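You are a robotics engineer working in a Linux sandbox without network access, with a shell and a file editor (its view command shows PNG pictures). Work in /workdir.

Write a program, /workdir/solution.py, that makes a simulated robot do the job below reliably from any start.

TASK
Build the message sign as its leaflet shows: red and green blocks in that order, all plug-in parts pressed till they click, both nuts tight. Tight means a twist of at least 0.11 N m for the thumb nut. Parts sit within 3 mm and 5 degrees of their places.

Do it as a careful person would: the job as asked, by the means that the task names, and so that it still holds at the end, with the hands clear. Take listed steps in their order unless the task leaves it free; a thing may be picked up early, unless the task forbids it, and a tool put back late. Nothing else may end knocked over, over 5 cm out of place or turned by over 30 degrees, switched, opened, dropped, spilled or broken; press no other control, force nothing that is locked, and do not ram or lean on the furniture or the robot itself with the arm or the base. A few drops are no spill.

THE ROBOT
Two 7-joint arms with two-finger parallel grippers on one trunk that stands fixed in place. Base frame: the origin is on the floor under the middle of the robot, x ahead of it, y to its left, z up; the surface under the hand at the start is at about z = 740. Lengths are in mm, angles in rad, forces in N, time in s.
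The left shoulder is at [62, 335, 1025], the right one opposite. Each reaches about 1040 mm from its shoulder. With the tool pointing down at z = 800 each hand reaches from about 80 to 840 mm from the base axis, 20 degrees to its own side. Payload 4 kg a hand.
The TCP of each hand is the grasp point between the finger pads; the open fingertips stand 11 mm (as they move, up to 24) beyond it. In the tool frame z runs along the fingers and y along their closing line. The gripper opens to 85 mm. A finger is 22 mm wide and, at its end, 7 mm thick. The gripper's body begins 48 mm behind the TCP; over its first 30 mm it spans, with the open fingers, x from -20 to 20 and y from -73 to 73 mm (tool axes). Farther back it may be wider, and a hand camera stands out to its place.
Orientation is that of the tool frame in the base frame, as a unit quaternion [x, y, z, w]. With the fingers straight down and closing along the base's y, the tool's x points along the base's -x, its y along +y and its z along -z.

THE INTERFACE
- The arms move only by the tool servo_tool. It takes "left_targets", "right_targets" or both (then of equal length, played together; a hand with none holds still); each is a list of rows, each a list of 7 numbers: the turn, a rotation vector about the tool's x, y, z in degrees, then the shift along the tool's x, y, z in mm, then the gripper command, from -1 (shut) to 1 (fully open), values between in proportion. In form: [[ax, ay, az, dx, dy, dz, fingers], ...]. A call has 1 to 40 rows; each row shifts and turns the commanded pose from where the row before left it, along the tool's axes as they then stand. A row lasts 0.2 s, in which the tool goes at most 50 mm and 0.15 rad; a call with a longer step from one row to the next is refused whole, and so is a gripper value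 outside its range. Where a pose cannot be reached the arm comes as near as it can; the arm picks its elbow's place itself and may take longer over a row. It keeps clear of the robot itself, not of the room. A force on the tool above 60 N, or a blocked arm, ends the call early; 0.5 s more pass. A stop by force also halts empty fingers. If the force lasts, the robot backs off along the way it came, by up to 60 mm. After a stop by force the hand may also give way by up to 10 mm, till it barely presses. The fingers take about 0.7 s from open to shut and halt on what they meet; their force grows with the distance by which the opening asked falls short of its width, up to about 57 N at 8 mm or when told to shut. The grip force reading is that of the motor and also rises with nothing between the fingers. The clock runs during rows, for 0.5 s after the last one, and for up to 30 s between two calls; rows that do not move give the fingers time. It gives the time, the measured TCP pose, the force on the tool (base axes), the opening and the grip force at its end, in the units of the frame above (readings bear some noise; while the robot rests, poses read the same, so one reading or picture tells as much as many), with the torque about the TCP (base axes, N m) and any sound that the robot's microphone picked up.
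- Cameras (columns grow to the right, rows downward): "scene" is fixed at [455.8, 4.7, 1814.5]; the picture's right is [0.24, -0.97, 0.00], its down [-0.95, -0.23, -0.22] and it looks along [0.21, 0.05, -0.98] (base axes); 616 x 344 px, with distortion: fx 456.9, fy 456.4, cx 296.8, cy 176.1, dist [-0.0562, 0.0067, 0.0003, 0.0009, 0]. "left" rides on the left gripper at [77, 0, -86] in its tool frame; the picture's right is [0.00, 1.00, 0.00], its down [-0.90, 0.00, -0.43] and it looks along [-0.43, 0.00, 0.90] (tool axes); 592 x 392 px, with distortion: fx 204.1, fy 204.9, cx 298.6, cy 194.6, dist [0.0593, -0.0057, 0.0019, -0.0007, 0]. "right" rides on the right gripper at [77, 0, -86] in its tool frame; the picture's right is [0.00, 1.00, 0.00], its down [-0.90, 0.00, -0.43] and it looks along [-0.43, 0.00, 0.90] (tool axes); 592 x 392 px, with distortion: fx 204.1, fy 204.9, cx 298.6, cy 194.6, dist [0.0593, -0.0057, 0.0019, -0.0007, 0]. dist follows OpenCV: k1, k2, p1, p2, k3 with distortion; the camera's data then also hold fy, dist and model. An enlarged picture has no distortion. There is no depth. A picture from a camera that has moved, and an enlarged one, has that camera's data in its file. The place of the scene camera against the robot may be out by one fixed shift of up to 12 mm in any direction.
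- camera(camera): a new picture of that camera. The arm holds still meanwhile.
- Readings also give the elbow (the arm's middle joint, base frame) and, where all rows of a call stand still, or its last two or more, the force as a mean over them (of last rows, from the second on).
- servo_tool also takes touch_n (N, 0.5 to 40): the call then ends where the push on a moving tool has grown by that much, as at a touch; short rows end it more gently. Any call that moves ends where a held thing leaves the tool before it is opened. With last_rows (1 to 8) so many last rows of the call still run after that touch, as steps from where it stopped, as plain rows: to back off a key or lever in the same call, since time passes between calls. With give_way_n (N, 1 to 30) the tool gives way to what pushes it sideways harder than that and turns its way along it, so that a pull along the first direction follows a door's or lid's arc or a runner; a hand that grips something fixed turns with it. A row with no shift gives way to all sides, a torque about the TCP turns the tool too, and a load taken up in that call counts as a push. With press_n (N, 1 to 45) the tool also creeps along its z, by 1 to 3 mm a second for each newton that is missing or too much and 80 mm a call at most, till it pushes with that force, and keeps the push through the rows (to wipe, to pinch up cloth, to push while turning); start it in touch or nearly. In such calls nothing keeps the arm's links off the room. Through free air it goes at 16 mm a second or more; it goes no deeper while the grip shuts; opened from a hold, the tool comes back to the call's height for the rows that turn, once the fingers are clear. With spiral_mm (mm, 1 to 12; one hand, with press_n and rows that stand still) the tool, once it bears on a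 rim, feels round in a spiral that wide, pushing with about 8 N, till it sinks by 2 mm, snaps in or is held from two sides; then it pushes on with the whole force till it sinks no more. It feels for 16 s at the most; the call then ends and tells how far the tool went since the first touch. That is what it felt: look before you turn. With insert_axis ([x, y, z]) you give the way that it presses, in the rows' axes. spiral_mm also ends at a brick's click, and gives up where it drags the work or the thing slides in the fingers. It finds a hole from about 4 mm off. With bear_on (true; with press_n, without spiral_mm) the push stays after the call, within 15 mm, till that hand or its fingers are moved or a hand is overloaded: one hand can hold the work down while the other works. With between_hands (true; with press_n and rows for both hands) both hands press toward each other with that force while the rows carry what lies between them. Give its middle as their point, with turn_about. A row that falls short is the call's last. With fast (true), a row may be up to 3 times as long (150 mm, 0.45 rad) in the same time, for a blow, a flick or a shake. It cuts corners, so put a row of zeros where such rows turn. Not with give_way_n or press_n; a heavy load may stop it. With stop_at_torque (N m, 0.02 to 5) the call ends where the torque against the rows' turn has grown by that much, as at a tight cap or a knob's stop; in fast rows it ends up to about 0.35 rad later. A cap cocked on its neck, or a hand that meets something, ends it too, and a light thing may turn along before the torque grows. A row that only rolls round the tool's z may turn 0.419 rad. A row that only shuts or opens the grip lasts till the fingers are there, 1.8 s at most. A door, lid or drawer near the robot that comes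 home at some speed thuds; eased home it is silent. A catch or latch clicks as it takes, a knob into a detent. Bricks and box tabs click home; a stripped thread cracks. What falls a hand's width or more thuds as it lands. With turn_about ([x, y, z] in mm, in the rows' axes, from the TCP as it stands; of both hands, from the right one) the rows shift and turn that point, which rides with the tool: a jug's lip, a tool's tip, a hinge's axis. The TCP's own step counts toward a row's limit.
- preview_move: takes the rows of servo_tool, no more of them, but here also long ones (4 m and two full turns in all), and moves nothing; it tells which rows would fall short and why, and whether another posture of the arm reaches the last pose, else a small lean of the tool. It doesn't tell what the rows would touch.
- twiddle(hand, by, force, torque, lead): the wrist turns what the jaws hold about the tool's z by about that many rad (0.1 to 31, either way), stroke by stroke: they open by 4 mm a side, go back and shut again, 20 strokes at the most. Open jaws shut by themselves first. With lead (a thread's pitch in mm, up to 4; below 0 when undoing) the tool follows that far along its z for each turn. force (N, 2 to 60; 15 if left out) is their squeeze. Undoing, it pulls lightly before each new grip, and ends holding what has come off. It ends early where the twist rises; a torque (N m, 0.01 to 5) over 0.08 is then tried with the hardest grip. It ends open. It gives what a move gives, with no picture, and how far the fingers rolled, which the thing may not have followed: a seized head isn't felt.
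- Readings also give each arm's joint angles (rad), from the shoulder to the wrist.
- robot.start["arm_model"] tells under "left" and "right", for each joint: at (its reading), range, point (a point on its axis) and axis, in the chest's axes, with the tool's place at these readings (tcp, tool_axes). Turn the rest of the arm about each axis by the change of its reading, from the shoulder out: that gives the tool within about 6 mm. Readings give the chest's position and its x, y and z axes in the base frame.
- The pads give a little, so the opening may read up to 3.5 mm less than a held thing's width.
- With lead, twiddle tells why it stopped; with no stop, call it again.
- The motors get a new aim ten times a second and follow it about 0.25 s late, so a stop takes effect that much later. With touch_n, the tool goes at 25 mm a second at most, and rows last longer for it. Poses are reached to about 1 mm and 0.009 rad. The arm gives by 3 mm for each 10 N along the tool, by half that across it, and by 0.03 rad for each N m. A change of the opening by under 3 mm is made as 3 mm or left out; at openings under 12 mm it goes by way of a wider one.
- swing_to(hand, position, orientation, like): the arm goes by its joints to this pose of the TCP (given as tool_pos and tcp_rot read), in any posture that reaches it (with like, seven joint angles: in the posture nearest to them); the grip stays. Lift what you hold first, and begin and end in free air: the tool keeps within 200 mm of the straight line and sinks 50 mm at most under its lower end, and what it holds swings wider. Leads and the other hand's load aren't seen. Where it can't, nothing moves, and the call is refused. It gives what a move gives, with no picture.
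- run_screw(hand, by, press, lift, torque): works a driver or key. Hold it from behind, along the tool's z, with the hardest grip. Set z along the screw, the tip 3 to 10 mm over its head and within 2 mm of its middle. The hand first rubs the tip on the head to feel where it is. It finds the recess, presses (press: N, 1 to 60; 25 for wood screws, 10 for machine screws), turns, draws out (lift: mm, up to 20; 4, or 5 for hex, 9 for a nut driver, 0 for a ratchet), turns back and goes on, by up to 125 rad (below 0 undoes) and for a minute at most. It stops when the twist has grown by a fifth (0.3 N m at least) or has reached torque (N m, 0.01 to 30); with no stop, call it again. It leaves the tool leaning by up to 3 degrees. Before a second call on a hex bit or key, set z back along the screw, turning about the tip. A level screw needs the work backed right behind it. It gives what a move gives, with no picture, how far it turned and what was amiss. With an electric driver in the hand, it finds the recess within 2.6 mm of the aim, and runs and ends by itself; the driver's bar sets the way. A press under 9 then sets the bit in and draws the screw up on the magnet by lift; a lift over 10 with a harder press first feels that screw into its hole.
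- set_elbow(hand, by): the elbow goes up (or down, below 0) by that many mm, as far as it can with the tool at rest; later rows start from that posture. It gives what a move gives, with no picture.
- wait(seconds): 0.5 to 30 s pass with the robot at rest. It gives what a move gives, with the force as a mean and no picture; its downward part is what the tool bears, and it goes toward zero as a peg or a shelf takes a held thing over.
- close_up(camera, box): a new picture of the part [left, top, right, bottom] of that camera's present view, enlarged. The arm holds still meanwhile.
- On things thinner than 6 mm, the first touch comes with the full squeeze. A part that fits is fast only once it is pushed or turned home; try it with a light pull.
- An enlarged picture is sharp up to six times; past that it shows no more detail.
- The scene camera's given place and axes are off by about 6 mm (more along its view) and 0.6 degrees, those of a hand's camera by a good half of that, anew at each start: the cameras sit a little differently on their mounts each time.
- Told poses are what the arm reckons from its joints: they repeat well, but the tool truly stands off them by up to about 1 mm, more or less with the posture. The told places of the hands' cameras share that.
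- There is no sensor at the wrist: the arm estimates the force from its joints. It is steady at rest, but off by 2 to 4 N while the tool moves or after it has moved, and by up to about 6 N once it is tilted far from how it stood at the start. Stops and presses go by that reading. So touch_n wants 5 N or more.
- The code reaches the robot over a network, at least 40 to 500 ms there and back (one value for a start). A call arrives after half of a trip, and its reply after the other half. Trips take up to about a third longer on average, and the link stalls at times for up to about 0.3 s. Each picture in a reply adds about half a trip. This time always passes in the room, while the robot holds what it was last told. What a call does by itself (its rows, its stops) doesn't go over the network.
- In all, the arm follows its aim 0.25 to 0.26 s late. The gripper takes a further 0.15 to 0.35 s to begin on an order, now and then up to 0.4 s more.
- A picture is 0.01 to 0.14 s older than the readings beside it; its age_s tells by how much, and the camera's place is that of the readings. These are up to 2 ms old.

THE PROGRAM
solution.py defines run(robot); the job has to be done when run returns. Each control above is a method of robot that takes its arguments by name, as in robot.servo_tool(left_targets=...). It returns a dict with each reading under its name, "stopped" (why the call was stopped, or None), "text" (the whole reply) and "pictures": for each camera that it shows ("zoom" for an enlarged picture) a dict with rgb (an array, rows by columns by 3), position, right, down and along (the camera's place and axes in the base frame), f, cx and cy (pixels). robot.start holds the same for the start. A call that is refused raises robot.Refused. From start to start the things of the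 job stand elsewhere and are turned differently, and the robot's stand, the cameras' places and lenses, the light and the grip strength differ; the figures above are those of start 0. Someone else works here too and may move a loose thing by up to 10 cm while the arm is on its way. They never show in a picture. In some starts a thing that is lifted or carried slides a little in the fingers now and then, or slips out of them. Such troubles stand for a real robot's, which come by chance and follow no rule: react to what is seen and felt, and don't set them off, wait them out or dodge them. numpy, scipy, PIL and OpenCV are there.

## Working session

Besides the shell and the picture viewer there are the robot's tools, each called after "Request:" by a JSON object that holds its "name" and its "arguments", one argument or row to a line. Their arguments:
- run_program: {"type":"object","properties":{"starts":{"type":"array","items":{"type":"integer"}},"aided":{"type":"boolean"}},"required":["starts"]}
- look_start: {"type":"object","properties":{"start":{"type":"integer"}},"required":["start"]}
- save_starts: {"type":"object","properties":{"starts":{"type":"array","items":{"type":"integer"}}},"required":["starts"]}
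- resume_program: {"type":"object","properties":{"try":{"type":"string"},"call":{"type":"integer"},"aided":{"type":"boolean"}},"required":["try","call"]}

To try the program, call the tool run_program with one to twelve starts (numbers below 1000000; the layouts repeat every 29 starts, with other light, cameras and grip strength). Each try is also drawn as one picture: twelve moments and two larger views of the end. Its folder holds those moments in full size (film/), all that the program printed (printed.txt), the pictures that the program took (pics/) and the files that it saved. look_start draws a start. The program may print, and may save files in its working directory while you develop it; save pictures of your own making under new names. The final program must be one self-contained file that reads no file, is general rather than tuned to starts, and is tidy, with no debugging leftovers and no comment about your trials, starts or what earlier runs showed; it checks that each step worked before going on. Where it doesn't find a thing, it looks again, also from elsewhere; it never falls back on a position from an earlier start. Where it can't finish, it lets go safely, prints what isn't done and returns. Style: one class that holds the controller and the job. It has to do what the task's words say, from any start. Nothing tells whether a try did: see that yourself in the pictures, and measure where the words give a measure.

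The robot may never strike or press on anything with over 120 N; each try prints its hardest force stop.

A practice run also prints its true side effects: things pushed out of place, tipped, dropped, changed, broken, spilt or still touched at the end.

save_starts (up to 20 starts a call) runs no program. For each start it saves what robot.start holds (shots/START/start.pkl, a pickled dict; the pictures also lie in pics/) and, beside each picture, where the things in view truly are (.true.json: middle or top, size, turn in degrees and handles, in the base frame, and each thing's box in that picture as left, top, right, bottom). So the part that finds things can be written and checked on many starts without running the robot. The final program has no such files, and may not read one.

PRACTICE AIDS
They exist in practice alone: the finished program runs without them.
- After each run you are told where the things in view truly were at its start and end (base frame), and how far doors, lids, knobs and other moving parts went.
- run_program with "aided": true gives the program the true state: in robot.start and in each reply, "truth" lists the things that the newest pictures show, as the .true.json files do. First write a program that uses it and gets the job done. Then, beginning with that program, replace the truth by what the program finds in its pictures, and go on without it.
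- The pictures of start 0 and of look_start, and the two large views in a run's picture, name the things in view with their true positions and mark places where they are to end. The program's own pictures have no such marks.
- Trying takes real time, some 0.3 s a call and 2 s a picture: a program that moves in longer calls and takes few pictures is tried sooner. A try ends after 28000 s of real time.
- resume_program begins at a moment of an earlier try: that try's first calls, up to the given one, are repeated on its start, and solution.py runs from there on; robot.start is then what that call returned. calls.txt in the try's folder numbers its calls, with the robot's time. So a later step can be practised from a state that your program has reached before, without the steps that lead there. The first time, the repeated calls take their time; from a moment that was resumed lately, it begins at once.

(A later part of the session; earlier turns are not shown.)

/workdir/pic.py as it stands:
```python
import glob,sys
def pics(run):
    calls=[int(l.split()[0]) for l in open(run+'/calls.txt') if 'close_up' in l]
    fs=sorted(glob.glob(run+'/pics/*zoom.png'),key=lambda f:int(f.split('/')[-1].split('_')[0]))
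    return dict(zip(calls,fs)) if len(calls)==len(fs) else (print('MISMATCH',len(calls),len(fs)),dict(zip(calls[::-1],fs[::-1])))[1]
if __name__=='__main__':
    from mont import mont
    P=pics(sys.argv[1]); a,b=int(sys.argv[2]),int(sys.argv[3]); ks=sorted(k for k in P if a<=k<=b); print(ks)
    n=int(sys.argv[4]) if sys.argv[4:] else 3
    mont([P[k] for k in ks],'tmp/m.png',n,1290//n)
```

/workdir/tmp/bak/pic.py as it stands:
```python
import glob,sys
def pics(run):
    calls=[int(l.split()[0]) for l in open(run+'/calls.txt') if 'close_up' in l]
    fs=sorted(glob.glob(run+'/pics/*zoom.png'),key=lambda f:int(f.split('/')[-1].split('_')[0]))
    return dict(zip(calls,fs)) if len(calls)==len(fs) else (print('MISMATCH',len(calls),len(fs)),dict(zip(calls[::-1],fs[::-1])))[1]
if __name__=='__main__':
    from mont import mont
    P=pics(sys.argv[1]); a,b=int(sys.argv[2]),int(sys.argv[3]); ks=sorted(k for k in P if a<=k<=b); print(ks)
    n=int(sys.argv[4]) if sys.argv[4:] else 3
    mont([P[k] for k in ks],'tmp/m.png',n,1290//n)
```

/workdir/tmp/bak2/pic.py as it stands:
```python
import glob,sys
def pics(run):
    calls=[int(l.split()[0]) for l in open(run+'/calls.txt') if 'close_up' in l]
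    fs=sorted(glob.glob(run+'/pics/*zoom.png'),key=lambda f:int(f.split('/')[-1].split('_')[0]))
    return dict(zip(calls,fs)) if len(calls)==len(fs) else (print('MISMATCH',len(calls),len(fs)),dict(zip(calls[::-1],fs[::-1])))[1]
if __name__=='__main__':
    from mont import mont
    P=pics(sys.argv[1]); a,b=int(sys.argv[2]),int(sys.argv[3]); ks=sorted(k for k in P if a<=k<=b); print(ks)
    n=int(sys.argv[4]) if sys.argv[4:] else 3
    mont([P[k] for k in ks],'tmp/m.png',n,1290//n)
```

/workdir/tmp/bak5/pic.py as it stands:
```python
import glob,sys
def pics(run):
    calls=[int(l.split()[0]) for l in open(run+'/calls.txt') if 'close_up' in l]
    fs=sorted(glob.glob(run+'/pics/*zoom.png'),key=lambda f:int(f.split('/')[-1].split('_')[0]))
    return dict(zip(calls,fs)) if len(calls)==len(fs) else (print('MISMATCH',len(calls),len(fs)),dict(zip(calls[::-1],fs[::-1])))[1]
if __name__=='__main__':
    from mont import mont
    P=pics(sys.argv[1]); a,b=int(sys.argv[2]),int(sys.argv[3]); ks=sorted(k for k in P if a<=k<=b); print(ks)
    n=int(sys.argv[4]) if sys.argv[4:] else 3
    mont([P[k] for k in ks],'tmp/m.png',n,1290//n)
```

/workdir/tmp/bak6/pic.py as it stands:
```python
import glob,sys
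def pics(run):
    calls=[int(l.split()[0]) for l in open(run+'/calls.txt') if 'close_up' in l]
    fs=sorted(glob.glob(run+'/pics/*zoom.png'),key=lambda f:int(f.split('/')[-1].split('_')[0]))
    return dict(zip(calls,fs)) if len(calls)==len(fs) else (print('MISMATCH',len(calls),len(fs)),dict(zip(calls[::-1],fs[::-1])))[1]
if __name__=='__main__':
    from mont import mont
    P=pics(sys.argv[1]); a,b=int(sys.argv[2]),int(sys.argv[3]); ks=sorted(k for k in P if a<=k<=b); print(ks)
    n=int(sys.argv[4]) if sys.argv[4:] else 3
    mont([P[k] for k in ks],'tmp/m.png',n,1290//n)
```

Request:
{"name": "run_program", "arguments": {
  "starts": [179,180,181,182,183,184,185,186,187,188,189,190]
}}

```text
start 179: the program ran to its end; ended at 1370 s after 512 calls; force stops 0; side effects: none; picture: runs/087_start179/film.png
truly, at the start (base frame, mm): sign back plate middle [570.0, 77.0, 764.0], turned -88.0 degrees; driver board middle [444.0, 245.0, 758.0], turned -89.0 degrees; sign surround middle [473.0, -174.0, 752.0], turned -88.0 degrees; sign window middle [719.0, 249.0, 755.0], turned -94.0 degrees; sign bezel middle [733.0, -135.0, 756.0], turned -87.0 degrees; green dot matrix block middle [531.0, 391.0, 747.0], turned -101.0 degrees; red dot matrix block middle [567.0, 296.0, 747.0], turned 107.0 degrees; red dot matrix block middle [679.0, -349.0, 747.0], turned 173.0 degrees; green dot matrix block middle [649.0, -133.0, 747.0], turned -58.0 degrees; red dot matrix block middle [593.0, 378.0, 747.0], turned 89.0 degrees; red dot matrix block middle [631.0, 295.0, 747.0], turned 69.0 degrees; controller card middle [573.0, -266.0, 747.0], turned 17.0 degrees; buzzer middle [577.0, -187.0, 748.0], turned -32.0 degrees; thumb nut middle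 [641.0, -297.0, 747.0], turned 96.0 degrees; thumb nut middle [581.0, -139.0, 747.0], turned 157.0 degrees; parts rest middle [444.0, 245.0, 747.0], turned -89.0 degrees
truly, at the end (base frame, mm): sign back plate middle [568.0, 78.0, 764.0], turned -88.0 degrees; driver board middle [568.0, 77.0, 756.0], turned -88.0 degrees; sign surround middle [567.0, 78.0, 760.0], turned -88.0 degrees; sign window middle [568.0, 78.0, 773.0], turned -88.0 degrees; sign bezel middle [568.0, 78.0, 777.0], turned -88.0 degrees; green dot matrix block middle [565.0, 174.0, 762.0], turned 92.0 degrees; red dot matrix block middle [571.0, -19.0, 762.0], turned 92.0 degrees; red dot matrix block middle [570.0, 19.0, 762.0], turned -88.0 degrees; green dot matrix block middle [568.0, 58.0, 762.0], turned 92.0 degrees; red dot matrix block middle [566.0, 136.0, 762.0], turned -88.0 degrees; red dot matrix block middle [567.0, 97.0, 762.0], turned -87.0 degrees; controller card middle [572.0, -54.0, 762.0], turned 92.0 degrees; buzzer middle [564.0, 209.0, 762.0], turned -117.0 degrees; thumb nut middle [573.0, -80.0, 787.0], turned 89.0 degrees; thumb nut middle [563.0, 236.0, 787.0], turned -161.0 degrees; power lead middle [569.0, -475.0, 743.0]
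Blocks from left to right: green, red, red, green, red, red
Trouble: the thumb nut is not where it was seen.
The sign is built.

start 180: the program ran to its end; ended at 3231 s after 1321 calls; force stops 0; side effects: none; picture: runs/087_start180/film.png
truly, at the start (base frame, mm): sign back plate middle [538.0, -100.0, 764.0], turned -85.0 degrees; driver board middle [423.0, 68.0, 758.0], turned -81.0 degrees; sign surround middle [394.0, -294.0, 752.0], turned -97.0 degrees; sign window middle [748.0, 109.0, 755.0], turned -94.0 degrees; sign bezel middle [678.0, -285.0, 756.0], turned -88.0 degrees; green dot matrix block middle [521.0, 174.0, 747.0], turned -32.0 degrees; red dot matrix block middle [560.0, 288.0, 747.0], turned -139.0 degrees; red dot matrix block middle [570.0, -424.0, 747.0], turned -108.0 degrees; green dot matrix block middle [497.0, -402.0, 747.0], turned 121.0 degrees; red dot matrix block middle [658.0, 92.0, 747.0], turned 11.0 degrees; red dot matrix block middle [413.0, 323.0, 747.0], turned -49.0 degrees; controller card middle [658.0, -59.0, 747.0], turned -145.0 degrees; buzzer middle [610.0, -277.0, 748.0], turned -124.0 degrees; thumb nut middle [599.0, -486.0, 747.0], turned -8.0 degrees; thumb nut middle [408.0, -507.0, 747.0], turned -18.0 degrees; parts rest middle [423.0, 68.0, 747.0], turned -81.0 degrees
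truly, at the end (base frame, mm): sign back plate middle [537.0, -99.0, 764.0], turned -85.0 degrees; driver board middle [537.0, -99.0, 756.0], turned -85.0 degrees; sign surround middle [537.0, -99.0, 760.0], turned -85.0 degrees; sign window middle [537.0, -99.0, 773.0], turned -85.0 degrees; sign bezel middle [537.0, -99.0, 777.0], turned -85.0 degrees; green dot matrix block middle [528.0, -2.0, 762.0], turned -85.0 degrees; red dot matrix block middle [535.0, -80.0, 762.0], turned 95.0 degrees; red dot matrix block middle [542.0, -157.0, 762.0], turned -85.0 degrees; green dot matrix block middle [539.0, -118.0, 762.0], turned -85.0 degrees; red dot matrix block middle [531.0, -41.0, 762.0], turned -85.0 degrees; red dot matrix block middle [546.0, -196.0, 762.0], turned -85.0 degrees; controller card middle [549.0, -230.0, 762.0], turned -85.0 degrees; buzzer middle [524.0, 32.0, 762.0], turned -28.0 degrees; thumb nut middle [522.0, 58.0, 787.0], turned 53.0 degrees; thumb nut middle [552.0, -267.0, 791.0], turned -175.0 degrees; power lead middle [519.0, -625.0, 743.0]
Blocks from left to right: green, red, red, green, red, red
Trouble: the driver board slipped.
Trouble: the fingers missed the red block.
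Trouble: the thumb nut slipped.
Trouble: the thumb nut does not go in.
Trouble: the thumb nut does not go in.
Trouble: the thumb nut does not go in.
Trouble: the thumb nut slipped.
Trouble: the thumb nut does not go in.
Trouble: the thumb nut does not get tight.
Trouble: the thumb nut is not where it was seen.
Stopped. Not fitted: thumb nut.

start 181: the program ran to its end; ended at 1250 s after 538 calls; force stops 0; side effects: none; picture: runs/087_start181/film.png
truly, at the start (base frame, mm): sign back plate middle [653.0, 20.0, 764.0], turned 80.0 degrees; driver board middle [520.0, 204.0, 758.0], turned -92.0 degrees; sign surround middle [520.0, -186.0, 752.0], turned -85.0 degrees; sign window middle [808.0, 233.0, 755.0], turned -79.0 degrees; sign bezel middle [778.0, -165.0, 756.0], turned -90.0 degrees; green dot matrix block middle [699.0, 286.0, 747.0], turned 159.0 degrees; red dot matrix block middle [616.0, 302.0, 747.0], turned -79.0 degrees; red dot matrix block middle [562.0, -419.0, 747.0], turned 52.0 degrees; green dot matrix block middle [889.0, -200.0, 747.0], turned 159.0 degrees; red dot matrix block middle [702.0, 362.0, 747.0], turned -73.0 degrees; red dot matrix block middle [638.0, 397.0, 747.0], turned -19.0 degrees; controller card middle [721.0, -385.0, 747.0], turned 146.0 degrees; buzzer middle [644.0, -218.0, 748.0], turned 101.0 degrees; thumb nut middle [721.0, -330.0, 747.0], turned -18.0 degrees; thumb nut middle [628.0, -295.0, 747.0], turned -137.0 degrees; parts rest middle [520.0, 204.0, 747.0], turned -92.0 degrees
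truly, at the end (base frame, mm): sign back plate middle [652.0, 20.0, 764.0], turned 80.0 degrees; driver board middle [652.0, 20.0, 756.0], turned -100.0 degrees; sign surround middle [652.0, 20.0, 760.0], turned -100.0 degrees; sign window middle [652.0, 21.0, 773.0], turned -100.0 degrees; sign bezel middle [652.0, 20.0, 777.0], turned -100.0 degrees; green dot matrix block middle [670.0, 115.0, 762.0], turned 80.0 degrees; red dot matrix block middle [663.0, 77.0, 762.0], turned -101.0 degrees; red dot matrix block middle [642.0, -37.0, 762.0], turned 80.0 degrees; green dot matrix block middle [649.0, 1.0, 762.0], turned -100.0 degrees; red dot matrix block middle [656.0, 39.0, 762.0], turned -100.0 degrees; red dot matrix block middle [635.0, -75.0, 762.0], turned -100.0 degrees; controller card middle [629.0, -110.0, 762.0], turned -100.0 degrees; buzzer middle [676.0, 150.0, 762.0], turned 30.0 degrees; thumb nut middle [624.0, -135.0, 787.0], turned -33.0 degrees; thumb nut middle [681.0, 176.0, 787.0], turned -147.0 degrees; power lead middle [619.0, -525.0, 743.0]
Blocks from left to right: green, red, red, green, red, red
The sign is built.

start 182: the program ran to its end; ended at 1263 s after 567 calls; force stops 0; side effects: none; picture: runs/087_start182/film.png
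truly, at the start (base frame, mm): sign back plate middle [614.0, -93.0, 764.0], turned -90.0 degrees; driver board middle [507.0, 94.0, 758.0], turned -94.0 degrees; sign surround middle [530.0, -315.0, 752.0], turned -90.0 degrees; sign window middle [784.0, 50.0, 755.0], turned -83.0 degrees; sign bezel middle [776.0, -351.0, 756.0], turned -94.0 degrees; green dot matrix block middle [688.0, 172.0, 747.0], turned -103.0 degrees; red dot matrix block middle [611.0, 152.0, 747.0], turned 137.0 degrees; red dot matrix block middle [796.0, -560.0, 747.0], turned -4.0 degrees; green dot matrix block middle [623.0, -351.0, 747.0], turned -56.0 degrees; red dot matrix block middle [589.0, 249.0, 747.0], turned -100.0 degrees; red dot matrix block middle [682.0, 105.0, 747.0], turned -95.0 degrees; controller card middle [636.0, -486.0, 747.0], turned -66.0 degrees; buzzer middle [469.0, -287.0, 748.0], turned -29.0 degrees; thumb nut middle [858.0, -356.0, 747.0], turned -37.0 degrees; thumb nut middle [578.0, -556.0, 747.0], turned -163.0 degrees; parts rest middle [507.0, 94.0, 747.0], turned -94.0 degrees
truly, at the end (base frame, mm): sign back plate middle [612.0, -93.0, 764.0], turned -91.0 degrees; driver board middle [612.0, -93.0, 756.0], turned -91.0 degrees; sign surround middle [611.0, -93.0, 760.0], turned -91.0 degrees; sign window middle [612.0, -93.0, 773.0], turned -91.0 degrees; sign bezel middle [611.0, -94.0, 777.0], turned -91.0 degrees; green dot matrix block middle [613.0, 4.0, 762.0], turned -91.0 degrees; red dot matrix block middle [612.0, -74.0, 762.0], turned 89.0 degrees; red dot matrix block middle [611.0, -190.0, 762.0], turned 89.0 degrees; green dot matrix block middle [612.0, -112.0, 762.0], turned 89.0 degrees; red dot matrix block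 middle [611.0, -151.0, 762.0], turned -90.0 degrees; red dot matrix block middle [613.0, -35.0, 762.0], turned -91.0 degrees; buzzer middle [614.0, 39.0, 762.0], turned 60.0 degrees; thumb nut middle [610.0, -251.0, 787.0], turned -60.0 degrees; thumb nut middle [614.0, 64.0, 787.0], turned -95.0 degrees; power lead middle [619.0, -675.0, 743.0]; power supply middle [652.0, 650.0, 754.0], turned -93.0 degrees
Blocks from left to right: green, red, red, green, red, red
Trouble: the fingers missed the thumb nut.
The sign is built.

start 183: the program ran to its end; ended at 1186 s after 524 calls; force stops 0; side effects: none; picture: runs/087_start183/film.png
truly, at the start (base frame, mm): sign back plate middle [600.0, -137.0, 764.0], turned -90.0 degrees; driver board middle [480.0, 102.0, 758.0], turned -96.0 degrees; sign surround middle [499.0, -284.0, 752.0], turned -87.0 degrees; sign window middle [728.0, 75.0, 755.0], turned -90.0 degrees; sign bezel middle [735.0, -287.0, 756.0], turned -90.0 degrees; green dot matrix block middle [625.0, 75.0, 747.0], turned -111.0 degrees; red dot matrix block middle [576.0, 148.0, 747.0], turned -136.0 degrees; red dot matrix block middle [580.0, -432.0, 747.0], turned -154.0 degrees; green dot matrix block middle [517.0, -536.0, 747.0], turned -162.0 degrees; red dot matrix block middle [830.0, 156.0, 747.0], turned -109.0 degrees; red dot matrix block middle [636.0, 229.0, 747.0], turned 100.0 degrees; controller card middle [421.0, -305.0, 747.0], turned -84.0 degrees; buzzer middle [626.0, -503.0, 748.0], turned 2.0 degrees; thumb nut middle [695.0, -532.0, 747.0], turned 144.0 degrees; thumb nut middle [810.0, -403.0, 747.0], turned 116.0 degrees; parts rest middle [480.0, 102.0, 747.0], turned -96.0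 degrees
truly, at the end (base frame, mm): sign back plate middle [600.0, -137.0, 764.0], turned -90.0 degrees; driver board middle [600.0, -137.0, 756.0], turned -90.0 degrees; sign surround middle [600.0, -137.0, 760.0], turned -90.0 degrees; sign window middle [600.0, -137.0, 773.0], turned -90.0 degrees; sign bezel middle [600.0, -137.0, 777.0], turned -90.0 degrees; green dot matrix block middle [599.0, -40.0, 762.0], turned -90.0 degrees; red dot matrix block middle [600.0, -79.0, 762.0], turned 90.0 degrees; red dot matrix block middle [600.0, -118.0, 762.0], turned -90.0 degrees; green dot matrix block middle [600.0, -156.0, 762.0], turned -90.0 degrees; red dot matrix block middle [600.0, -195.0, 762.0], turned -90.0 degrees; red dot matrix block middle [600.0, -234.0, 762.0], turned 90.0 degrees; controller card middle [601.0, -269.0, 762.0], turned 90.0 degrees; buzzer middle [599.0, -5.0, 762.0], turned 107.0 degrees; thumb nut middle [599.0, 21.0, 787.0], turned -161.0 degrees; thumb nut middle [600.0, -295.0, 787.0], turned 95.0 degrees; power supply middle [602.0, 650.0, 754.0], turned -93.0 degrees
Blocks from left to right: green, red, red, green, red, red
The sign is built.

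start 184: the program ran to its end; ended at 1409 s after 616 calls; force stops 0; side effects: none; picture: runs/087_start184/film.png
truly, at the start (base frame, mm): sign back plate middle [740.0, -92.0, 764.0], turned -90.0 degrees; driver board middle [580.0, 126.0, 758.0], turned -101.0 degrees; sign surround middle [558.0, -306.0, 752.0], turned -96.0 degrees; sign window middle [828.0, 125.0, 755.0], turned -90.0 degrees; sign bezel middle [828.0, -265.0, 756.0], turned -90.0 degrees; green dot matrix block middle [731.0, 218.0, 747.0], turned -170.0 degrees; red dot matrix block middle [738.0, 134.0, 747.0], turned -44.0 degrees; red dot matrix block middle [734.0, -426.0, 747.0], turned 98.0 degrees; green dot matrix block middle [735.0, -316.0, 747.0], turned -72.0 degrees; red dot matrix block middle [755.0, 321.0, 747.0], turned 72.0 degrees; red dot matrix block middle [679.0, 314.0, 747.0], turned -73.0 degrees; controller card middle [725.0, -527.0, 747.0], turned 85.0 degrees; buzzer middle [527.0, -91.0, 748.0], turned -47.0 degrees; thumb nut middle [542.0, -534.0, 747.0], turned -180.0 degrees; thumb nut middle [654.0, -231.0, 747.0], turned 113.0 degrees; parts rest middle [580.0, 126.0, 747.0], turned -101.0 degrees
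truly, at the end (base frame, mm): sign back plate middle [669.0, -89.0, 764.0], turned -83.0 degrees; driver board middle [670.0, -89.0, 756.0], turned -83.0 degrees; sign surround middle [669.0, -89.0, 760.0], turned -83.0 degrees; sign window middle [670.0, -89.0, 773.0], turned -83.0 degrees; sign bezel middle [669.0, -89.0, 777.0], turned -83.0 degrees; green dot matrix block middle [658.0, 7.0, 762.0], turned 97.0 degrees; red dot matrix block middle [663.0, -32.0, 762.0], turned -83.0 degrees; red dot matrix block middle [667.0, -70.0, 762.0], turned -83.0 degrees; green dot matrix block middle [672.0, -109.0, 762.0], turned 97.0 degrees; red dot matrix block middle [681.0, -186.0, 762.0], turned 97.0 degrees; red dot matrix block middle [677.0, -147.0, 762.0], turned -83.0 degrees; buzzer middle [654.0, 42.0, 762.0], turned -85.0 degrees; thumb nut middle [688.0, -246.0, 787.0], turned -152.0 degrees; thumb nut middle [651.0, 67.0, 787.0], turned 61.0 degrees; power lead middle [669.0, -625.0, 743.0]; power supply middle [702.0, 700.0, 754.0], turned -93.0 degrees
Blocks from left to right: green, red, red, green, red, red
The sign is built.

start 185: the program ran to its end; ended at 1096 s after 485 calls; force stops 0; side effects: none; picture: runs/087_start185/film.png
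truly, at the start (base frame, mm): sign back plate middle [530.0, -132.0, 764.0], turned -87.0 degrees; driver board middle [421.0, 121.0, 758.0], turned -90.0 degrees; sign surround middle [435.0, -294.0, 752.0], turned -90.0 degrees; sign window middle [688.0, 55.0, 755.0], turned -95.0 degrees; sign bezel middle [678.0, -315.0, 756.0], turned -90.0 degrees; green dot matrix block middle [518.0, 235.0, 747.0], turned 127.0 degrees; red dot matrix block middle [514.0, 117.0, 747.0], turned -94.0 degrees; red dot matrix block middle [548.0, -353.0, 747.0], turned -95.0 degrees; green dot matrix block middle [455.0, -566.0, 747.0], turned 179.0 degrees; red dot matrix block middle [607.0, 166.0, 747.0], turned 5.0 degrees; red dot matrix block middle [594.0, 99.0, 747.0], turned -167.0 degrees; controller card middle [603.0, -339.0, 747.0], turned 154.0 degrees; buzzer middle [751.0, -395.0, 748.0], turned 118.0 degrees; thumb nut middle [370.0, -412.0, 747.0], turned -164.0 degrees; thumb nut middle [507.0, -453.0, 747.0], turned 83.0 degrees; buzzer holder middle [590.0, -420.0, 745.0], turned -90.0 degrees
truly, at the end (base frame, mm): sign back plate middle [530.0, -130.0, 764.0], turned -87.0 degrees; driver board middle [530.0, -130.0, 756.0], turned -87.0 degrees; sign surround middle [530.0, -130.0, 760.0], turned -87.0 degrees; sign window middle [530.0, -130.0, 773.0], turned -87.0 degrees; sign bezel middle [530.0, -130.0, 777.0], turned -87.0 degrees; green dot matrix block middle [525.0, -33.0, 762.0], turned 92.0 degrees; red dot matrix block middle [529.0, -111.0, 762.0], turned -87.0 degrees; red dot matrix block middle [534.0, -188.0, 762.0], turned -87.0 degrees; green dot matrix block middle [532.0, -150.0, 762.0], turned -87.0 degrees; red dot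 matrix block middle [536.0, -227.0, 762.0], turned 93.0 degrees; red dot matrix block middle [527.0, -72.0, 762.0], turned 94.0 degrees; controller card middle [537.0, -262.0, 762.0], turned -87.0 degrees; buzzer middle [523.0, 2.0, 762.0], turned -149.0 degrees; thumb nut middle [538.0, -288.0, 787.0], turned 111.0 degrees; power supply middle [552.0, 650.0, 754.0], turned -93.0 degrees; power lead middle [519.0, -675.0, 743.0]
Blocks from left to right: green, red, red, green, red, red
The sign is built.

start 186: the program ran to its end; ended at 1248 s after 592 calls; force stops 0; side effects: none; picture: runs/087_start186/film.png
truly, at the start (base frame, mm): sign back plate middle [665.0, 76.0, 764.0], turned -98.0 degrees; driver board middle [526.0, 247.0, 758.0], turned -99.0 degrees; sign surround middle [510.0, -128.0, 752.0], turned -84.0 degrees; sign window middle [828.0, 267.0, 755.0], turned -87.0 degrees; sign bezel middle [776.0, -105.0, 756.0], turned -88.0 degrees; green dot matrix block middle [731.0, 448.0, 747.0], turned 7.0 degrees; red dot matrix block middle [633.0, 291.0, 747.0], turned -110.0 degrees; red dot matrix block middle [659.0, -145.0, 747.0], turned 102.0 degrees; green dot matrix block middle [657.0, -355.0, 747.0], turned 25.0 degrees; red dot matrix block middle [710.0, 295.0, 747.0], turned 138.0 degrees; red dot matrix block middle [636.0, 398.0, 747.0], turned 114.0 degrees; controller card middle [817.0, -316.0, 747.0], turned 11.0 degrees; buzzer middle [584.0, -195.0, 748.0], turned 45.0 degrees; thumb nut middle [565.0, -391.0, 747.0], turned -3.0 degrees; thumb nut middle [644.0, -222.0, 747.0], turned 52.0 degrees; parts rest middle [526.0, 247.0, 747.0], turned -99.0 degrees
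truly, at the end (base frame, mm): sign back plate middle [663.0, 74.0, 764.0], turned -99.0 degrees; driver board middle [663.0, 74.0, 756.0], turned -99.0 degrees; sign surround middle [663.0, 74.0, 760.0], turned -99.0 degrees; sign window middle [663.0, 74.0, 773.0], turned -99.0 degrees; sign bezel middle [663.0, 75.0, 777.0], turned -99.0 degrees; green dot matrix block middle [677.0, 170.0, 762.0], turned -99.0 degrees; red dot matrix block middle [666.0, 94.0, 762.0], turned 81.0 degrees; red dot matrix block middle [649.0, -22.0, 762.0], turned 81.0 degrees; green dot matrix block middle [660.0, 55.0, 762.0], turned -99.0 degrees; red dot matrix block middle [672.0, 132.0, 762.0], turned 81.0 degrees; red dot matrix block middle [654.0, 17.0, 762.0], turned 81.0 degrees; thumb nut middle [639.0, -82.0, 787.0], turned 19.0 degrees; thumb nut middle [687.0, 231.0, 787.0], turned 50.0 degrees; power lead middle [619.0, -475.0, 743.0]; power plug middle [714.0, -523.0, 747.0], turned -90.0 degrees; parts rest middle [526.0, 247.0, 747.0], turned -99.0 degrees
Blocks from left to right: green, red, red, green, red, red
The sign is built.

start 187: the program ran to its end; ended at 1005 s after 444 calls; force stops 0; side effects: none; picture: runs/087_start187/film.png
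truly, at the start (base frame, mm): sign back plate middle [517.0, -39.0, 764.0], turned -92.0 degrees; driver board middle [401.0, 116.0, 758.0], turned -91.0 degrees; sign surround middle [399.0, -242.0, 752.0], turned -82.0 degrees; sign window middle [698.0, 131.0, 755.0], turned -96.0 degrees; sign bezel middle [696.0, -276.0, 756.0], turned -92.0 degrees; green dot matrix block middle [596.0, 229.0, 747.0], turned -74.0 degrees; red dot matrix block middle [596.0, -35.0, 747.0], turned 81.0 degrees; red dot matrix block middle [495.0, -280.0, 747.0], turned -71.0 degrees; green dot matrix block middle [526.0, -495.0, 747.0], turned -7.0 degrees; red dot matrix block middle [492.0, 272.0, 747.0], turned 89.0 degrees; red dot matrix block middle [499.0, 208.0, 747.0], turned -98.0 degrees; controller card middle [502.0, -401.0, 747.0], turned -76.0 degrees; buzzer middle [528.0, -357.0, 748.0], turned 122.0 degrees; thumb nut middle [449.0, -473.0, 747.0], turned -73.0 degrees; thumb nut middle [602.0, -515.0, 747.0], turned -165.0 degrees; parts rest middle [401.0, 116.0, 747.0], turned -91.0 degrees
truly, at the end (base frame, mm): sign back plate middle [517.0, -39.0, 764.0], turned -92.0 degrees; driver board middle [517.0, -39.0, 756.0], turned -92.0 degrees; sign surround middle [517.0, -39.0, 760.0], turned -92.0 degrees; sign window middle [517.0, -39.0, 773.0], turned -92.0 degrees; sign bezel middle [517.0, -39.0, 777.0], turned -92.0 degrees; green dot matrix block middle [520.0, 58.0, 762.0], turned -92.0 degrees; red dot matrix block middle [518.0, 19.0, 762.0], turned 88.0 degrees; red dot matrix block middle [517.0, -20.0, 762.0], turned 88.0 degrees; green dot matrix block middle [516.0, -58.0, 762.0], turned 88.0 degrees; red dot matrix block middle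 [514.0, -136.0, 762.0], turned 88.0 degrees; red dot matrix block middle [515.0, -97.0, 762.0], turned -92.0 degrees; thumb nut middle [522.0, 119.0, 787.0], turned -12.0 degrees; thumb nut middle [512.0, -197.0, 787.0], turned -142.0 degrees; power lead middle [519.0, -625.0, 743.0]; power plug middle [614.0, -577.0, 747.0], turned -90.0 degrees; power outlet middle [640.0, 575.0, 754.0], turned -90.0 degrees
Blocks from left to right: green, red, red, green, red, red
The sign is built.

start 188: the program ran to its end; ended at 1104 s after 502 calls; force stops 0; side effects: none; picture: runs/087_start188/film.png
truly, at the start (base frame, mm): sign back plate middle [644.0, 21.0, 764.0], turned -97.0 degrees; driver board middle [532.0, 202.0, 758.0], turned -93.0 degrees; sign surround middle [535.0, -175.0, 752.0], turned -92.0 degrees; sign window middle [796.0, 247.0, 755.0], turned -89.0 degrees; sign bezel middle [782.0, -139.0, 756.0], turned -96.0 degrees; green dot matrix block middle [690.0, 347.0, 747.0], turned -60.0 degrees; red dot matrix block middle [617.0, 252.0, 747.0], turned 18.0 degrees; red dot matrix block middle [611.0, -327.0, 747.0], turned 162.0 degrees; green dot matrix block middle [631.0, -198.0, 747.0], turned -53.0 degrees; red dot matrix block middle [607.0, 357.0, 747.0], turned 55.0 degrees; red dot matrix block middle [699.0, 254.0, 747.0], turned -105.0 degrees; controller card middle [473.0, -266.0, 747.0], turned -10.0 degrees; buzzer middle [470.0, -214.0, 748.0], turned -76.0 degrees; thumb nut middle [624.0, -386.0, 747.0], turned -179.0 degrees; thumb nut middle [524.0, -412.0, 747.0], turned 86.0 degrees; parts rest middle [532.0, 202.0, 747.0], turned -93.0 degrees
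truly, at the end (base frame, mm): sign back plate middle [642.0, 21.0, 764.0], turned -98.0 degrees; driver board middle [643.0, 20.0, 756.0], turned -98.0 degrees; sign surround middle [642.0, 21.0, 760.0], turned -98.0 degrees; sign window middle [642.0, 21.0, 773.0], turned -98.0 degrees; sign bezel middle [642.0, 21.0, 777.0], turned -98.0 degrees; green dot matrix block middle [656.0, 117.0, 762.0], turned -98.0 degrees; red dot matrix block middle [651.0, 78.0, 762.0], turned -98.0 degrees; red dot matrix block middle [635.0, -37.0, 762.0], turned -98.0 degrees; green dot matrix block middle [640.0, 1.0, 762.0], turned 82.0 degrees; red dot matrix block middle [629.0, -76.0, 762.0], turned -98.0 degrees; red dot matrix block middle [645.0, 40.0, 762.0], turned 82.0 degrees; thumb nut middle [664.0, 177.0, 787.0], turned -170.0 degrees; thumb nut middle [621.0, -136.0, 787.0], turned 104.0 degrees; power lead middle [619.0, -525.0, 743.0]; power plug middle [714.0, -477.0, 747.0], turned -90.0 degrees; power plug middle [714.0, -573.0, 747.0], turned -90.0 degrees
Blocks from left to right: green, red, red, green, red, red
The sign is built.

start 189: the program ran to its end; ended at 1598 s after 754 calls; force stops 0; side effects: none; picture: runs/087_start189/film.png
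truly, at the start (base frame, mm): sign back plate middle [714.0, -36.0, 764.0], turned -93.0 degrees; driver board middle [550.0, 140.0, 758.0], turned -88.0 degrees; sign surround middle [566.0, -245.0, 752.0], turned -88.0 degrees; sign window middle [862.0, 208.0, 755.0], turned -90.0 degrees; sign bezel middle [862.0, -235.0, 756.0], turned -89.0 degrees; green dot matrix block middle [651.0, 307.0, 747.0], turned -104.0 degrees; red dot matrix block middle [779.0, 329.0, 747.0], turned -144.0 degrees; red dot matrix block middle [643.0, -254.0, 747.0], turned 126.0 degrees; green dot matrix block middle [676.0, -348.0, 747.0], turned -66.0 degrees; red dot matrix block middle [649.0, 232.0, 747.0], turned -81.0 degrees; red dot matrix block middle [711.0, 215.0, 747.0], turned -97.0 degrees; controller card middle [762.0, -239.0, 747.0], turned -79.0 degrees; buzzer middle [724.0, -456.0, 748.0], turned -97.0 degrees; thumb nut middle [503.0, -205.0, 747.0], turned -77.0 degrees; thumb nut middle [633.0, -85.0, 747.0], turned 136.0 degrees; parts rest middle [550.0, 140.0, 747.0], turned -88.0 degrees
truly, at the end (base frame, mm): sign back plate middle [676.0, -64.0, 764.0], turned -84.0 degrees; driver board middle [676.0, -64.0, 756.0], turned -84.0 degrees; sign surround middle [676.0, -64.0, 760.0], turned -84.0 degrees; sign window middle [676.0, -64.0, 773.0], turned -84.0 degrees; sign bezel middle [676.0, -64.0, 777.0], turned -84.0 degrees; green dot matrix block middle [666.0, 32.0, 762.0], turned 97.0 degrees; red dot matrix block middle [687.0, -161.0, 762.0], turned -84.0 degrees; red dot matrix block middle [674.0, -45.0, 762.0], turned 96.0 degrees; green dot matrix block middle [678.0, -84.0, 762.0], turned 96.0 degrees; red dot matrix block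 middle [670.0, -6.0, 762.0], turned -84.0 degrees; red dot matrix block middle [682.0, -122.0, 762.0], turned -84.0 degrees; controller card middle [690.0, -195.0, 762.0], turned 97.0 degrees; buzzer middle [662.0, 67.0, 762.0], turned -152.0 degrees; thumb nut middle [660.0, 93.0, 787.0], turned -47.0 degrees; thumb nut middle [693.0, -221.0, 787.0], turned 133.0 degrees; power lead middle [669.0, -575.0, 743.0]
Blocks from left to right: green, red, red, green, red, red
Trouble: the fingers missed the green block.
Trouble: the window is no longer there.
The sign is built.

start 190: the program ran to its end; ended at 1029 s after 464 calls; force stops 0; side effects: none; picture: runs/087_start190/film.png
truly, at the start (base frame, mm): sign back plate middle [618.0, -91.0, 764.0], turned -86.0 degrees; driver board middle [454.0, 112.0, 758.0], turned -92.0 degrees; sign surround middle [467.0, -272.0, 752.0], turned -88.0 degrees; sign window middle [721.0, 109.0, 755.0], turned -93.0 degrees; sign bezel middle [762.0, -254.0, 756.0], turned -86.0 degrees; green dot matrix block middle [618.0, 224.0, 747.0], turned 169.0 degrees; red dot matrix block middle [560.0, 155.0, 747.0], turned -44.0 degrees; red dot matrix block middle [565.0, -510.0, 747.0], turned 51.0 degrees; green dot matrix block middle [740.0, -475.0, 747.0], turned 121.0 degrees; red dot matrix block middle [570.0, 309.0, 747.0], turned -63.0 degrees; red dot matrix block middle [634.0, 128.0, 747.0], turned -84.0 degrees; controller card middle [666.0, -489.0, 747.0], turned 12.0 degrees; buzzer middle [552.0, -334.0, 748.0], turned -7.0 degrees; thumb nut middle [547.0, -289.0, 747.0], turned 50.0 degrees; thumb nut middle [578.0, -407.0, 747.0], turned 101.0 degrees; parts rest middle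 [454.0, 112.0, 747.0], turned -92.0 degrees
truly, at the end (base frame, mm): sign back plate middle [617.0, -91.0, 764.0], turned -86.0 degrees; driver board middle [617.0, -92.0, 756.0], turned -86.0 degrees; sign surround middle [617.0, -92.0, 760.0], turned -86.0 degrees; sign window middle [617.0, -91.0, 773.0], turned -86.0 degrees; sign bezel middle [617.0, -92.0, 777.0], turned -86.0 degrees; green dot matrix block middle [610.0, 5.0, 762.0], turned 94.0 degrees; red dot matrix block middle [616.0, -72.0, 762.0], turned -86.0 degrees; red dot matrix block middle [621.0, -150.0, 762.0], turned 94.0 degrees; green dot matrix block middle [618.0, -111.0, 762.0], turned -86.0 degrees; red dot matrix block middle [623.0, -188.0, 762.0], turned -86.0 degrees; red dot matrix block middle [613.0, -34.0, 762.0], turned -86.0 degrees; thumb nut middle [606.0, 66.0, 787.0], turned 90.0 degrees; thumb nut middle [628.0, -249.0, 787.0], turned 114.0 degrees; power lead middle [569.0, -625.0, 743.0]; power plug middle [664.0, -577.0, 747.0], turned -90.0 degrees; power supply middle [602.0, 700.0, 754.0], turned -93.0 degrees
Blocks from left to right: green, red, red, green, red, red
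The sign is built.
```

```bash
cd /workdir && md5sum solution.py tmp/bak6/solution.py && grep -n "twiddle" runs/087_start180/calls.txt; awk '$4=="close_up"{printf "%s(%d) ",$1,$2}' runs/087_start180/calls.txt | tr ' ' '\n' | tail -95 | tr '\n' ' '
```

```text
9c4dd0393515356e38ec78af9fa0bd72  solution.py
9c4dd0393515356e38ec78af9fa0bd72  tmp/bak6/solution.py
521:521 884.7 s twiddle
522:522 955.5 s twiddle
523:523 995.1 s twiddle
1292:1292 3185.7 s twiddle
709(1500) 711(1502) 716(1509) 718(1511) 720(1512) 722(1521) 728(1533) 733(1538) 738(1543) 754(1590) 766(1633) 780(1680) 792(1723) 806(1768) 820(1813) 832(1856) 845(1902) 853(1913) 855(1915) 857(1916) 859(1918) 864(1930) 866(1931) 868(1933) 870(1942) 876(1955) 880(1960) 885(1965) 897(2009) 909(2052) 921(2096) 933(2139) 945(2183) 959(2228) 971(2271) 984(2317) 992(2328) 994(2329) 996(2332) 998(2334) 1003(2343) 1005(2345) 1007(2346) 1009(2355) 1015(2368) 1020(2374) 1025(2380) 1027(2383) 1029(2386) 1031(2421) 1033(2423) 1035(2424) 1037(2426) 1042(2434) 1044(2435) 1046(2437) 1048(2446) 1054(2459) 1058(2464) 1063(2470) 1077(2515) 1091(2559) 1103(2603) 1117(2648) 1129(2691) 1141(2734) 1153(2777) 1167(2824) 1175(2837) 1177(2839) 1179(2841) 1181(2842) 1186(2853) 1188(2855) 1190(2856) 1192(2865) 1198(2878) 1202(2883) 1207(2889) 1219(2933) 1233(2978) 1245(3022) 1259(3067) 1271(3111) 1287(3157) 1297(3191) 1299(3193) 1301(3194) 1303(3196) 1308(3205) 1310(3207) 1312(3208) 1314(3220) 1316(3223) 1318(3226) 
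```

View /workdir/runs/087_start180/film.png

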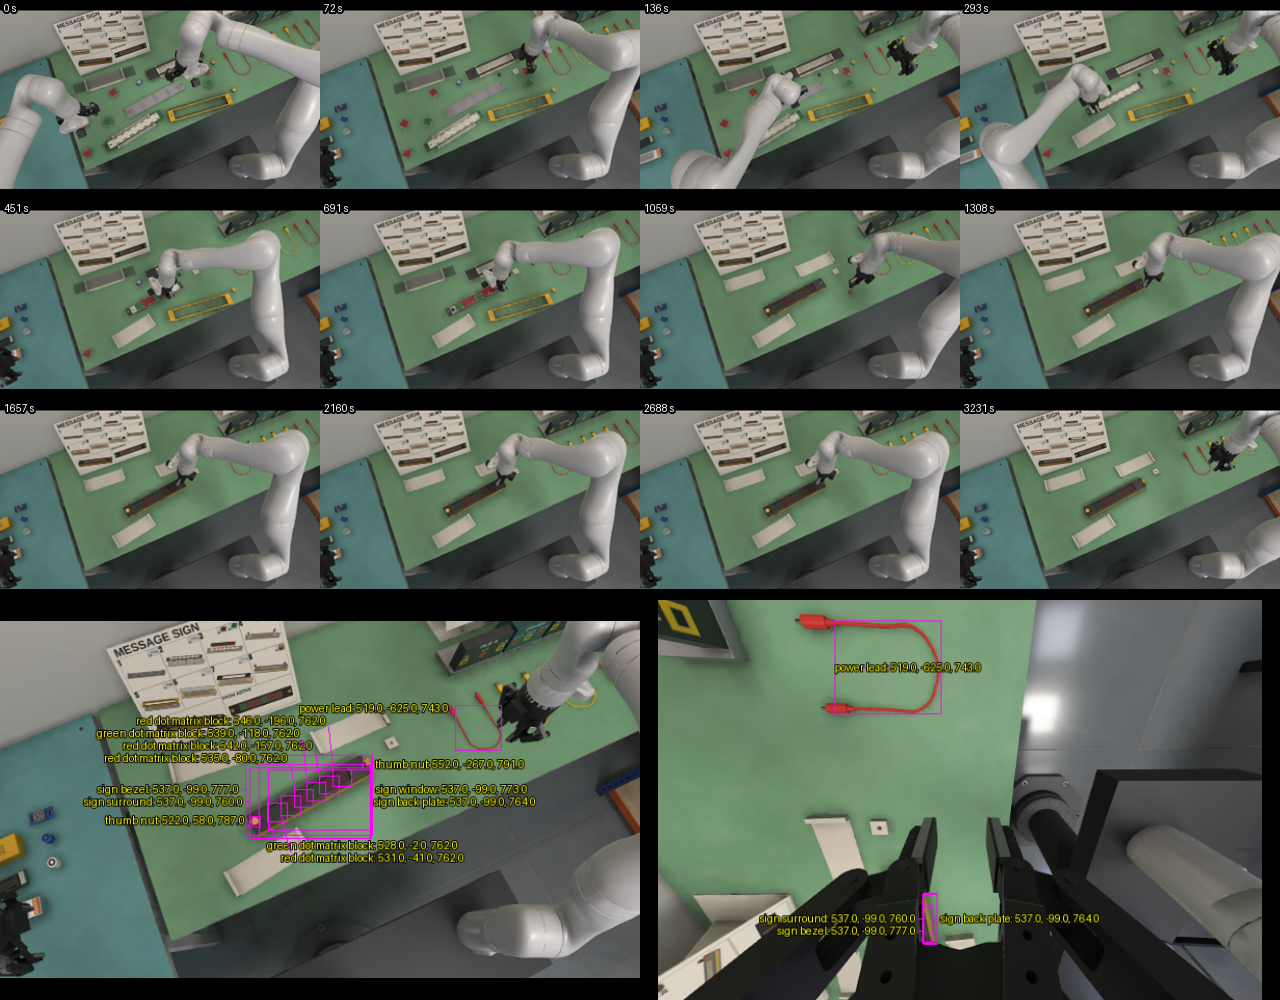

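```bash
cd /workdir && sed -n 524,625p runs/087_start180/calls.txt | awk '{printf "%s:%s(%d) ",$1,substr($4,1,5),$2}'; python3 pic.py runs/087_start180 528 640 5
```

```text
524:servo(995) 525:servo(996) 526:servo(998) 527:swing(999) 528:close(999) 529:servo(1003) 530:close(1003) 531:servo(1005) 532:servo(1006) 533:close(1006) 534:servo(1007) 535:servo(1009) 536:servo(1010) 537:close(1010) 538:servo(1011) 539:servo(1012) 540:servo(1014) 541:servo(1017) 542:swing(1018) 543:close(1018) 544:servo(1023) 545:close(1023) 546:servo(1027) 547:close(1027) 548:servo(1058) 549:servo(1059) 550:servo(1060) 551:servo(1061) 552:servo(1063) 553:close(1063) 554:servo(1064) 555:servo(1065) 556:servo(1068) 557:servo(1069) 558:close(1069) 559:servo(1072) 560:servo(1073) 561:servo(1074) 562:servo(1075) 563:servo(1075) 564:servo(1081) 565:swing(1082) 566:close(1082) 567:servo(1083) 568:close(1083) 569:servo(1085) 570:close(1086) 571:servo(1087) 572:close(1087) 573:servo(1091) 574:swing(1094) 575:servo(1096) 576:swing(1096) 577:close(1096) 578:servo(1099) 579:close(1099) 580:servo(1100) 581:close(1100) 582:servo(1110) 583:close(1110) 584:servo(1114) 585:servo(1118) 586:swing(1120) 587:servo(1123) 588:servo(1124) 589:close(1124) 590:servo(1125) 591:servo(1127) 592:servo(1128) 593:close(1128) 594:servo(1129) 595:servo(1130) 596:servo(1133) 597:servo(1133) 598:close(1133) 599:servo(1135) 600:servo(1135) 601:servo(1136) 602:servo(1137) 603:servo(1138) 604:servo(1156) 605:servo(1172) 606:servo(1174) 607:servo(1175) 608:servo(1176) 609:servo(1177) 610:swing(1178) 611:servo(1179) 612:close(1179) 613:servo(1180) 614:servo(1180) 615:servo(1182) 616:servo(1199) 617:servo(1216) 618:servo(1217) 619:servo(1219) 620:servo(1219) 621:servo(1220) 622:swing(1221) 623:servo(1222) 624:close(1222) 625:servo(1223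) [528, 530, 533, 537, 543, 545, 547, 553, 558, 566, 568, 570, 572, 577, 579, 581, 583, 589, 593, 598, 612, 624, 636]
```

View /workdir/tmp/m.png

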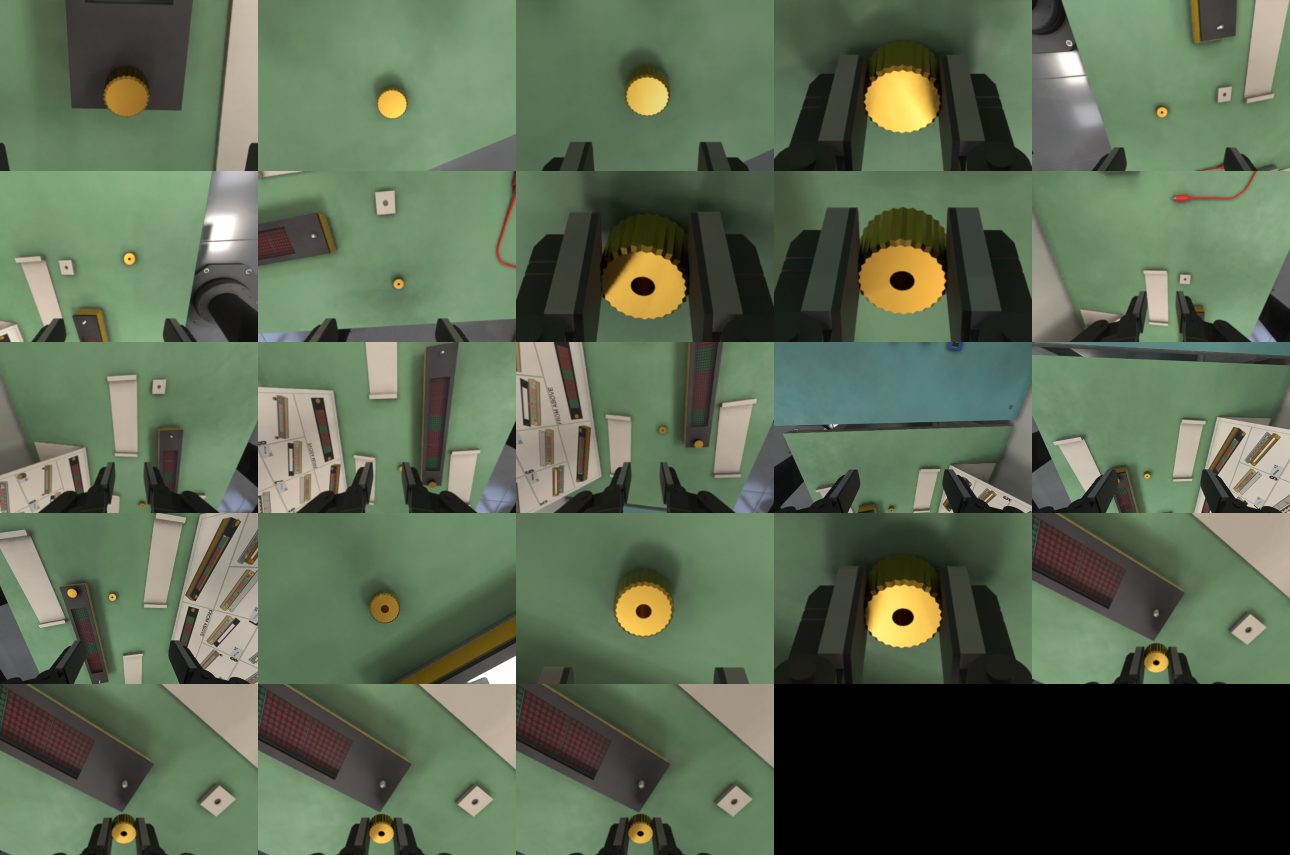

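```bash
cd /workdir && for d in runs/086_* runs/087_*; do echo -n "$(basename $d) $(stat -c %y $d/pics/000_left.png | cut -c12-16)-$(stat -c %y $d/film.png | cut -c12-16); "; done; echo; cat tmp/job.py; grep -n '#DBG' p6_job.py | cut -c1-260; cat runs/087_start180/pics/011_zoom.json; ls runs/087_start180/pics/*zoom.png | wc -l; uptime
```

```text
086_start167 00:00-00:00; 086_start168 00:00-00:00; 086_start169 00:00-00:00; 086_start170 00:00-00:00; 086_start171 00:00-00:00; 086_start172 00:00-00:00; 086_start173 00:00-00:00; 086_start174 00:00-00:00; 086_start175 00:00-00:00; 086_start176 00:00-00:00; 086_start177 00:00-00:00; 086_start178 00:00-00:00; 087_start179 00:00-00:00; 087_start180 00:00-00:00; 087_start181 00:00-00:00; 087_start182 00:00-00:00; 087_start183 00:00-00:00; 087_start184 00:00-00:00; 087_start185 00:00-00:00; 087_start186 00:00-00:00; 087_start187 00:00-00:00; 087_start188 00:00-00:00; 087_start189 00:00-00:00; 087_start190 00:00-00:00; 
import sys,pickle,builtins,glob,os
src=open('/workdir/solution.py').read()
exec(src); print=builtins.print
np.set_printoptions(suppress=True,precision=2,linewidth=170)
def job(f):
    d,things,plate,left=pickle.load(open(f,'rb')); j=Job.__new__(Job); j.__dict__.update(d); j.things=[Thing(k,p) for k,p,_ in things]; j.plate=Thing('plate',plate); j.pulled={}; j.held={}; j.fallen=None; return j
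22:        print('pick',kind,hand,round(grasp.merit,1),round(lean_of(tool)),(actual-grasp.tool)[:3,3].round(1),self.now['stopped']) #DBG
25:            print('  gap',self.now[hand+'_finger_gap']) #DBG
57:            print('  put',thing.kind,(self.measured(hand) - goal)[2, 3].round(1),round(angle(self.measured(hand), goal),1)) #DBG
94:            print('push',thing.kind,hand,(last-first)[:2,3].round(),(self.measured(hand)-last)[:3,3].round(1),self.now['stopped']) #DBG
166:        print('drag',hand,(self.measured(hand)-pose@tool)[:3,3].round(1)) #DBG
170:            print('   ',self.now['stopped'],self.now[hand+'_finger_gap'],self.now[hand+'_ft_force']) #DBG
249:        home = shifted(home @ self.hold[hand] @ level(*TEST.pop(0)) @ np.linalg.inv(self.hold[hand]),0) if TEST and is_long(kind) else home #DBG
263:            print('lower',kind,hand,(self.measured(hand)-home)[:3,3].round(2),bool(self.now['stopped']),False,'ends',heights.round(1),np.round(self.now[hand+'_torque'],2),self.now[hand+'_ft_force']) #DBG
281:            print('lower',self.held[hand].kind,hand,(self.measured(hand)-home)[:3,3].round(2),bool(self.now['stopped']),'snap' in self.heard, self.now['stopped'] if spirals else '') #DBG
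315:            print('  press',force,clicked,self.now[hand+'_ft_force'][2],self.now[hand+'_ft_force'][:2],(self.measured(hand)-start)[:3,3].round(1)) #DBG
325:            start=self.measured(hand) #DBG
327:            print('  spiral',(self.measured(hand)-start)[:3,3].round(1),self.now['stopped']) #DBG
335:        print('  thread',(self.measured(hand) @ self.hold[hand])[2,3].round(2)-780,self.now[hand+'_ft_force'],notes(self.heard)) #DBG
340:            print('  tw',self.measured(hand)[:3,3],self.now[hand+'_ft_force'],notes(self.now['text'])[1:]) #DBG
396:        self.snapshot(self.steps[len(self.built):]) #DBG
437:    def snapshot(self, left): #DBG
438:        import pickle; print('== step',left[0][0],round(left[0][1]),'t',round(self.now['clock']),'call',self.robot.count) #DBG
439:        pickle.dump(({k:v for k,v in self.__dict__.items() if k not in('fallen','slipped','D','rng','prepare','borrowed','grasp','robot','now','things','plate','pulled','held')},[(t.kind,t.pose,self.pulled.get(t)) for t in self.things],self.plate.pose,left
442:import builtins #DBG
443:def print(*a,**k): #DBG
444:    with open('log.txt','a') as f: builtins.print(*a,**k,file=f) #DBG
445:    if str(a[0]).startswith(('Trouble','Stopped','The sign','SHORT','refused')): builtins.print(*a,**k) #DBG
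446:class Counted: #DBG
447:    def __init__(s,r): s.r=r; s.count=0; s.truth=None #DBG
448:    def __getattr__(s,k): #DBG
449:        v=getattr(s.r,k) #DBG
450:        if k in('start','Refused'): return v #DBG
451:        def f(**a): s.count+=1; r=v(**a); s.truth=r.get('truth') or s.truth; return r #DBG
452:        return f #DBG
454:    np.set_printoptions(suppress=True,precision=2,linewidth=170); robot=Counted(robot) #DBG
455:    if RESUME: return resume(robot) #DBG
457:RESUME=None;TEST=[] #DBG
458:def resume(robot): #DBG
459:    import pickle,base64; d,things,plate,left=pickle.loads(base64.b64decode(RESUME)); j=Job.__new__(Job); j.__dict__.update(d); j.robot=robot; j.now=robot.start; j.held={}; j.pulled={}; j.slipped={}; j.unseen=np.eye(4); j.fallen=None; j.borrowed=None; j.pu
460:    j.things=[Thing(k,p) for k,p,_ in things]; j.pulled={t:q[2] for t,q in zip(j.things,things) if q[2]}; j.plate=next((t for t in j.things if t.kind=='plate'),Thing('plate',plate)) #DBG
461:    j.mounts=d.get('mounts') or {h:[[m[:3,3],turn_of(m[:3,:3])]]*99 for h,m in j.mount.items()}; j.steps=j.built+left[:STEPS]; j.prepare=lambda: None; j.run() #DBG
236
 15:27:45 up  7:32,  0 users,  load average: 0.00, 0.01, 0.00cat: runs/087_start180/pics/011_zoom.json: No such file or directory
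```

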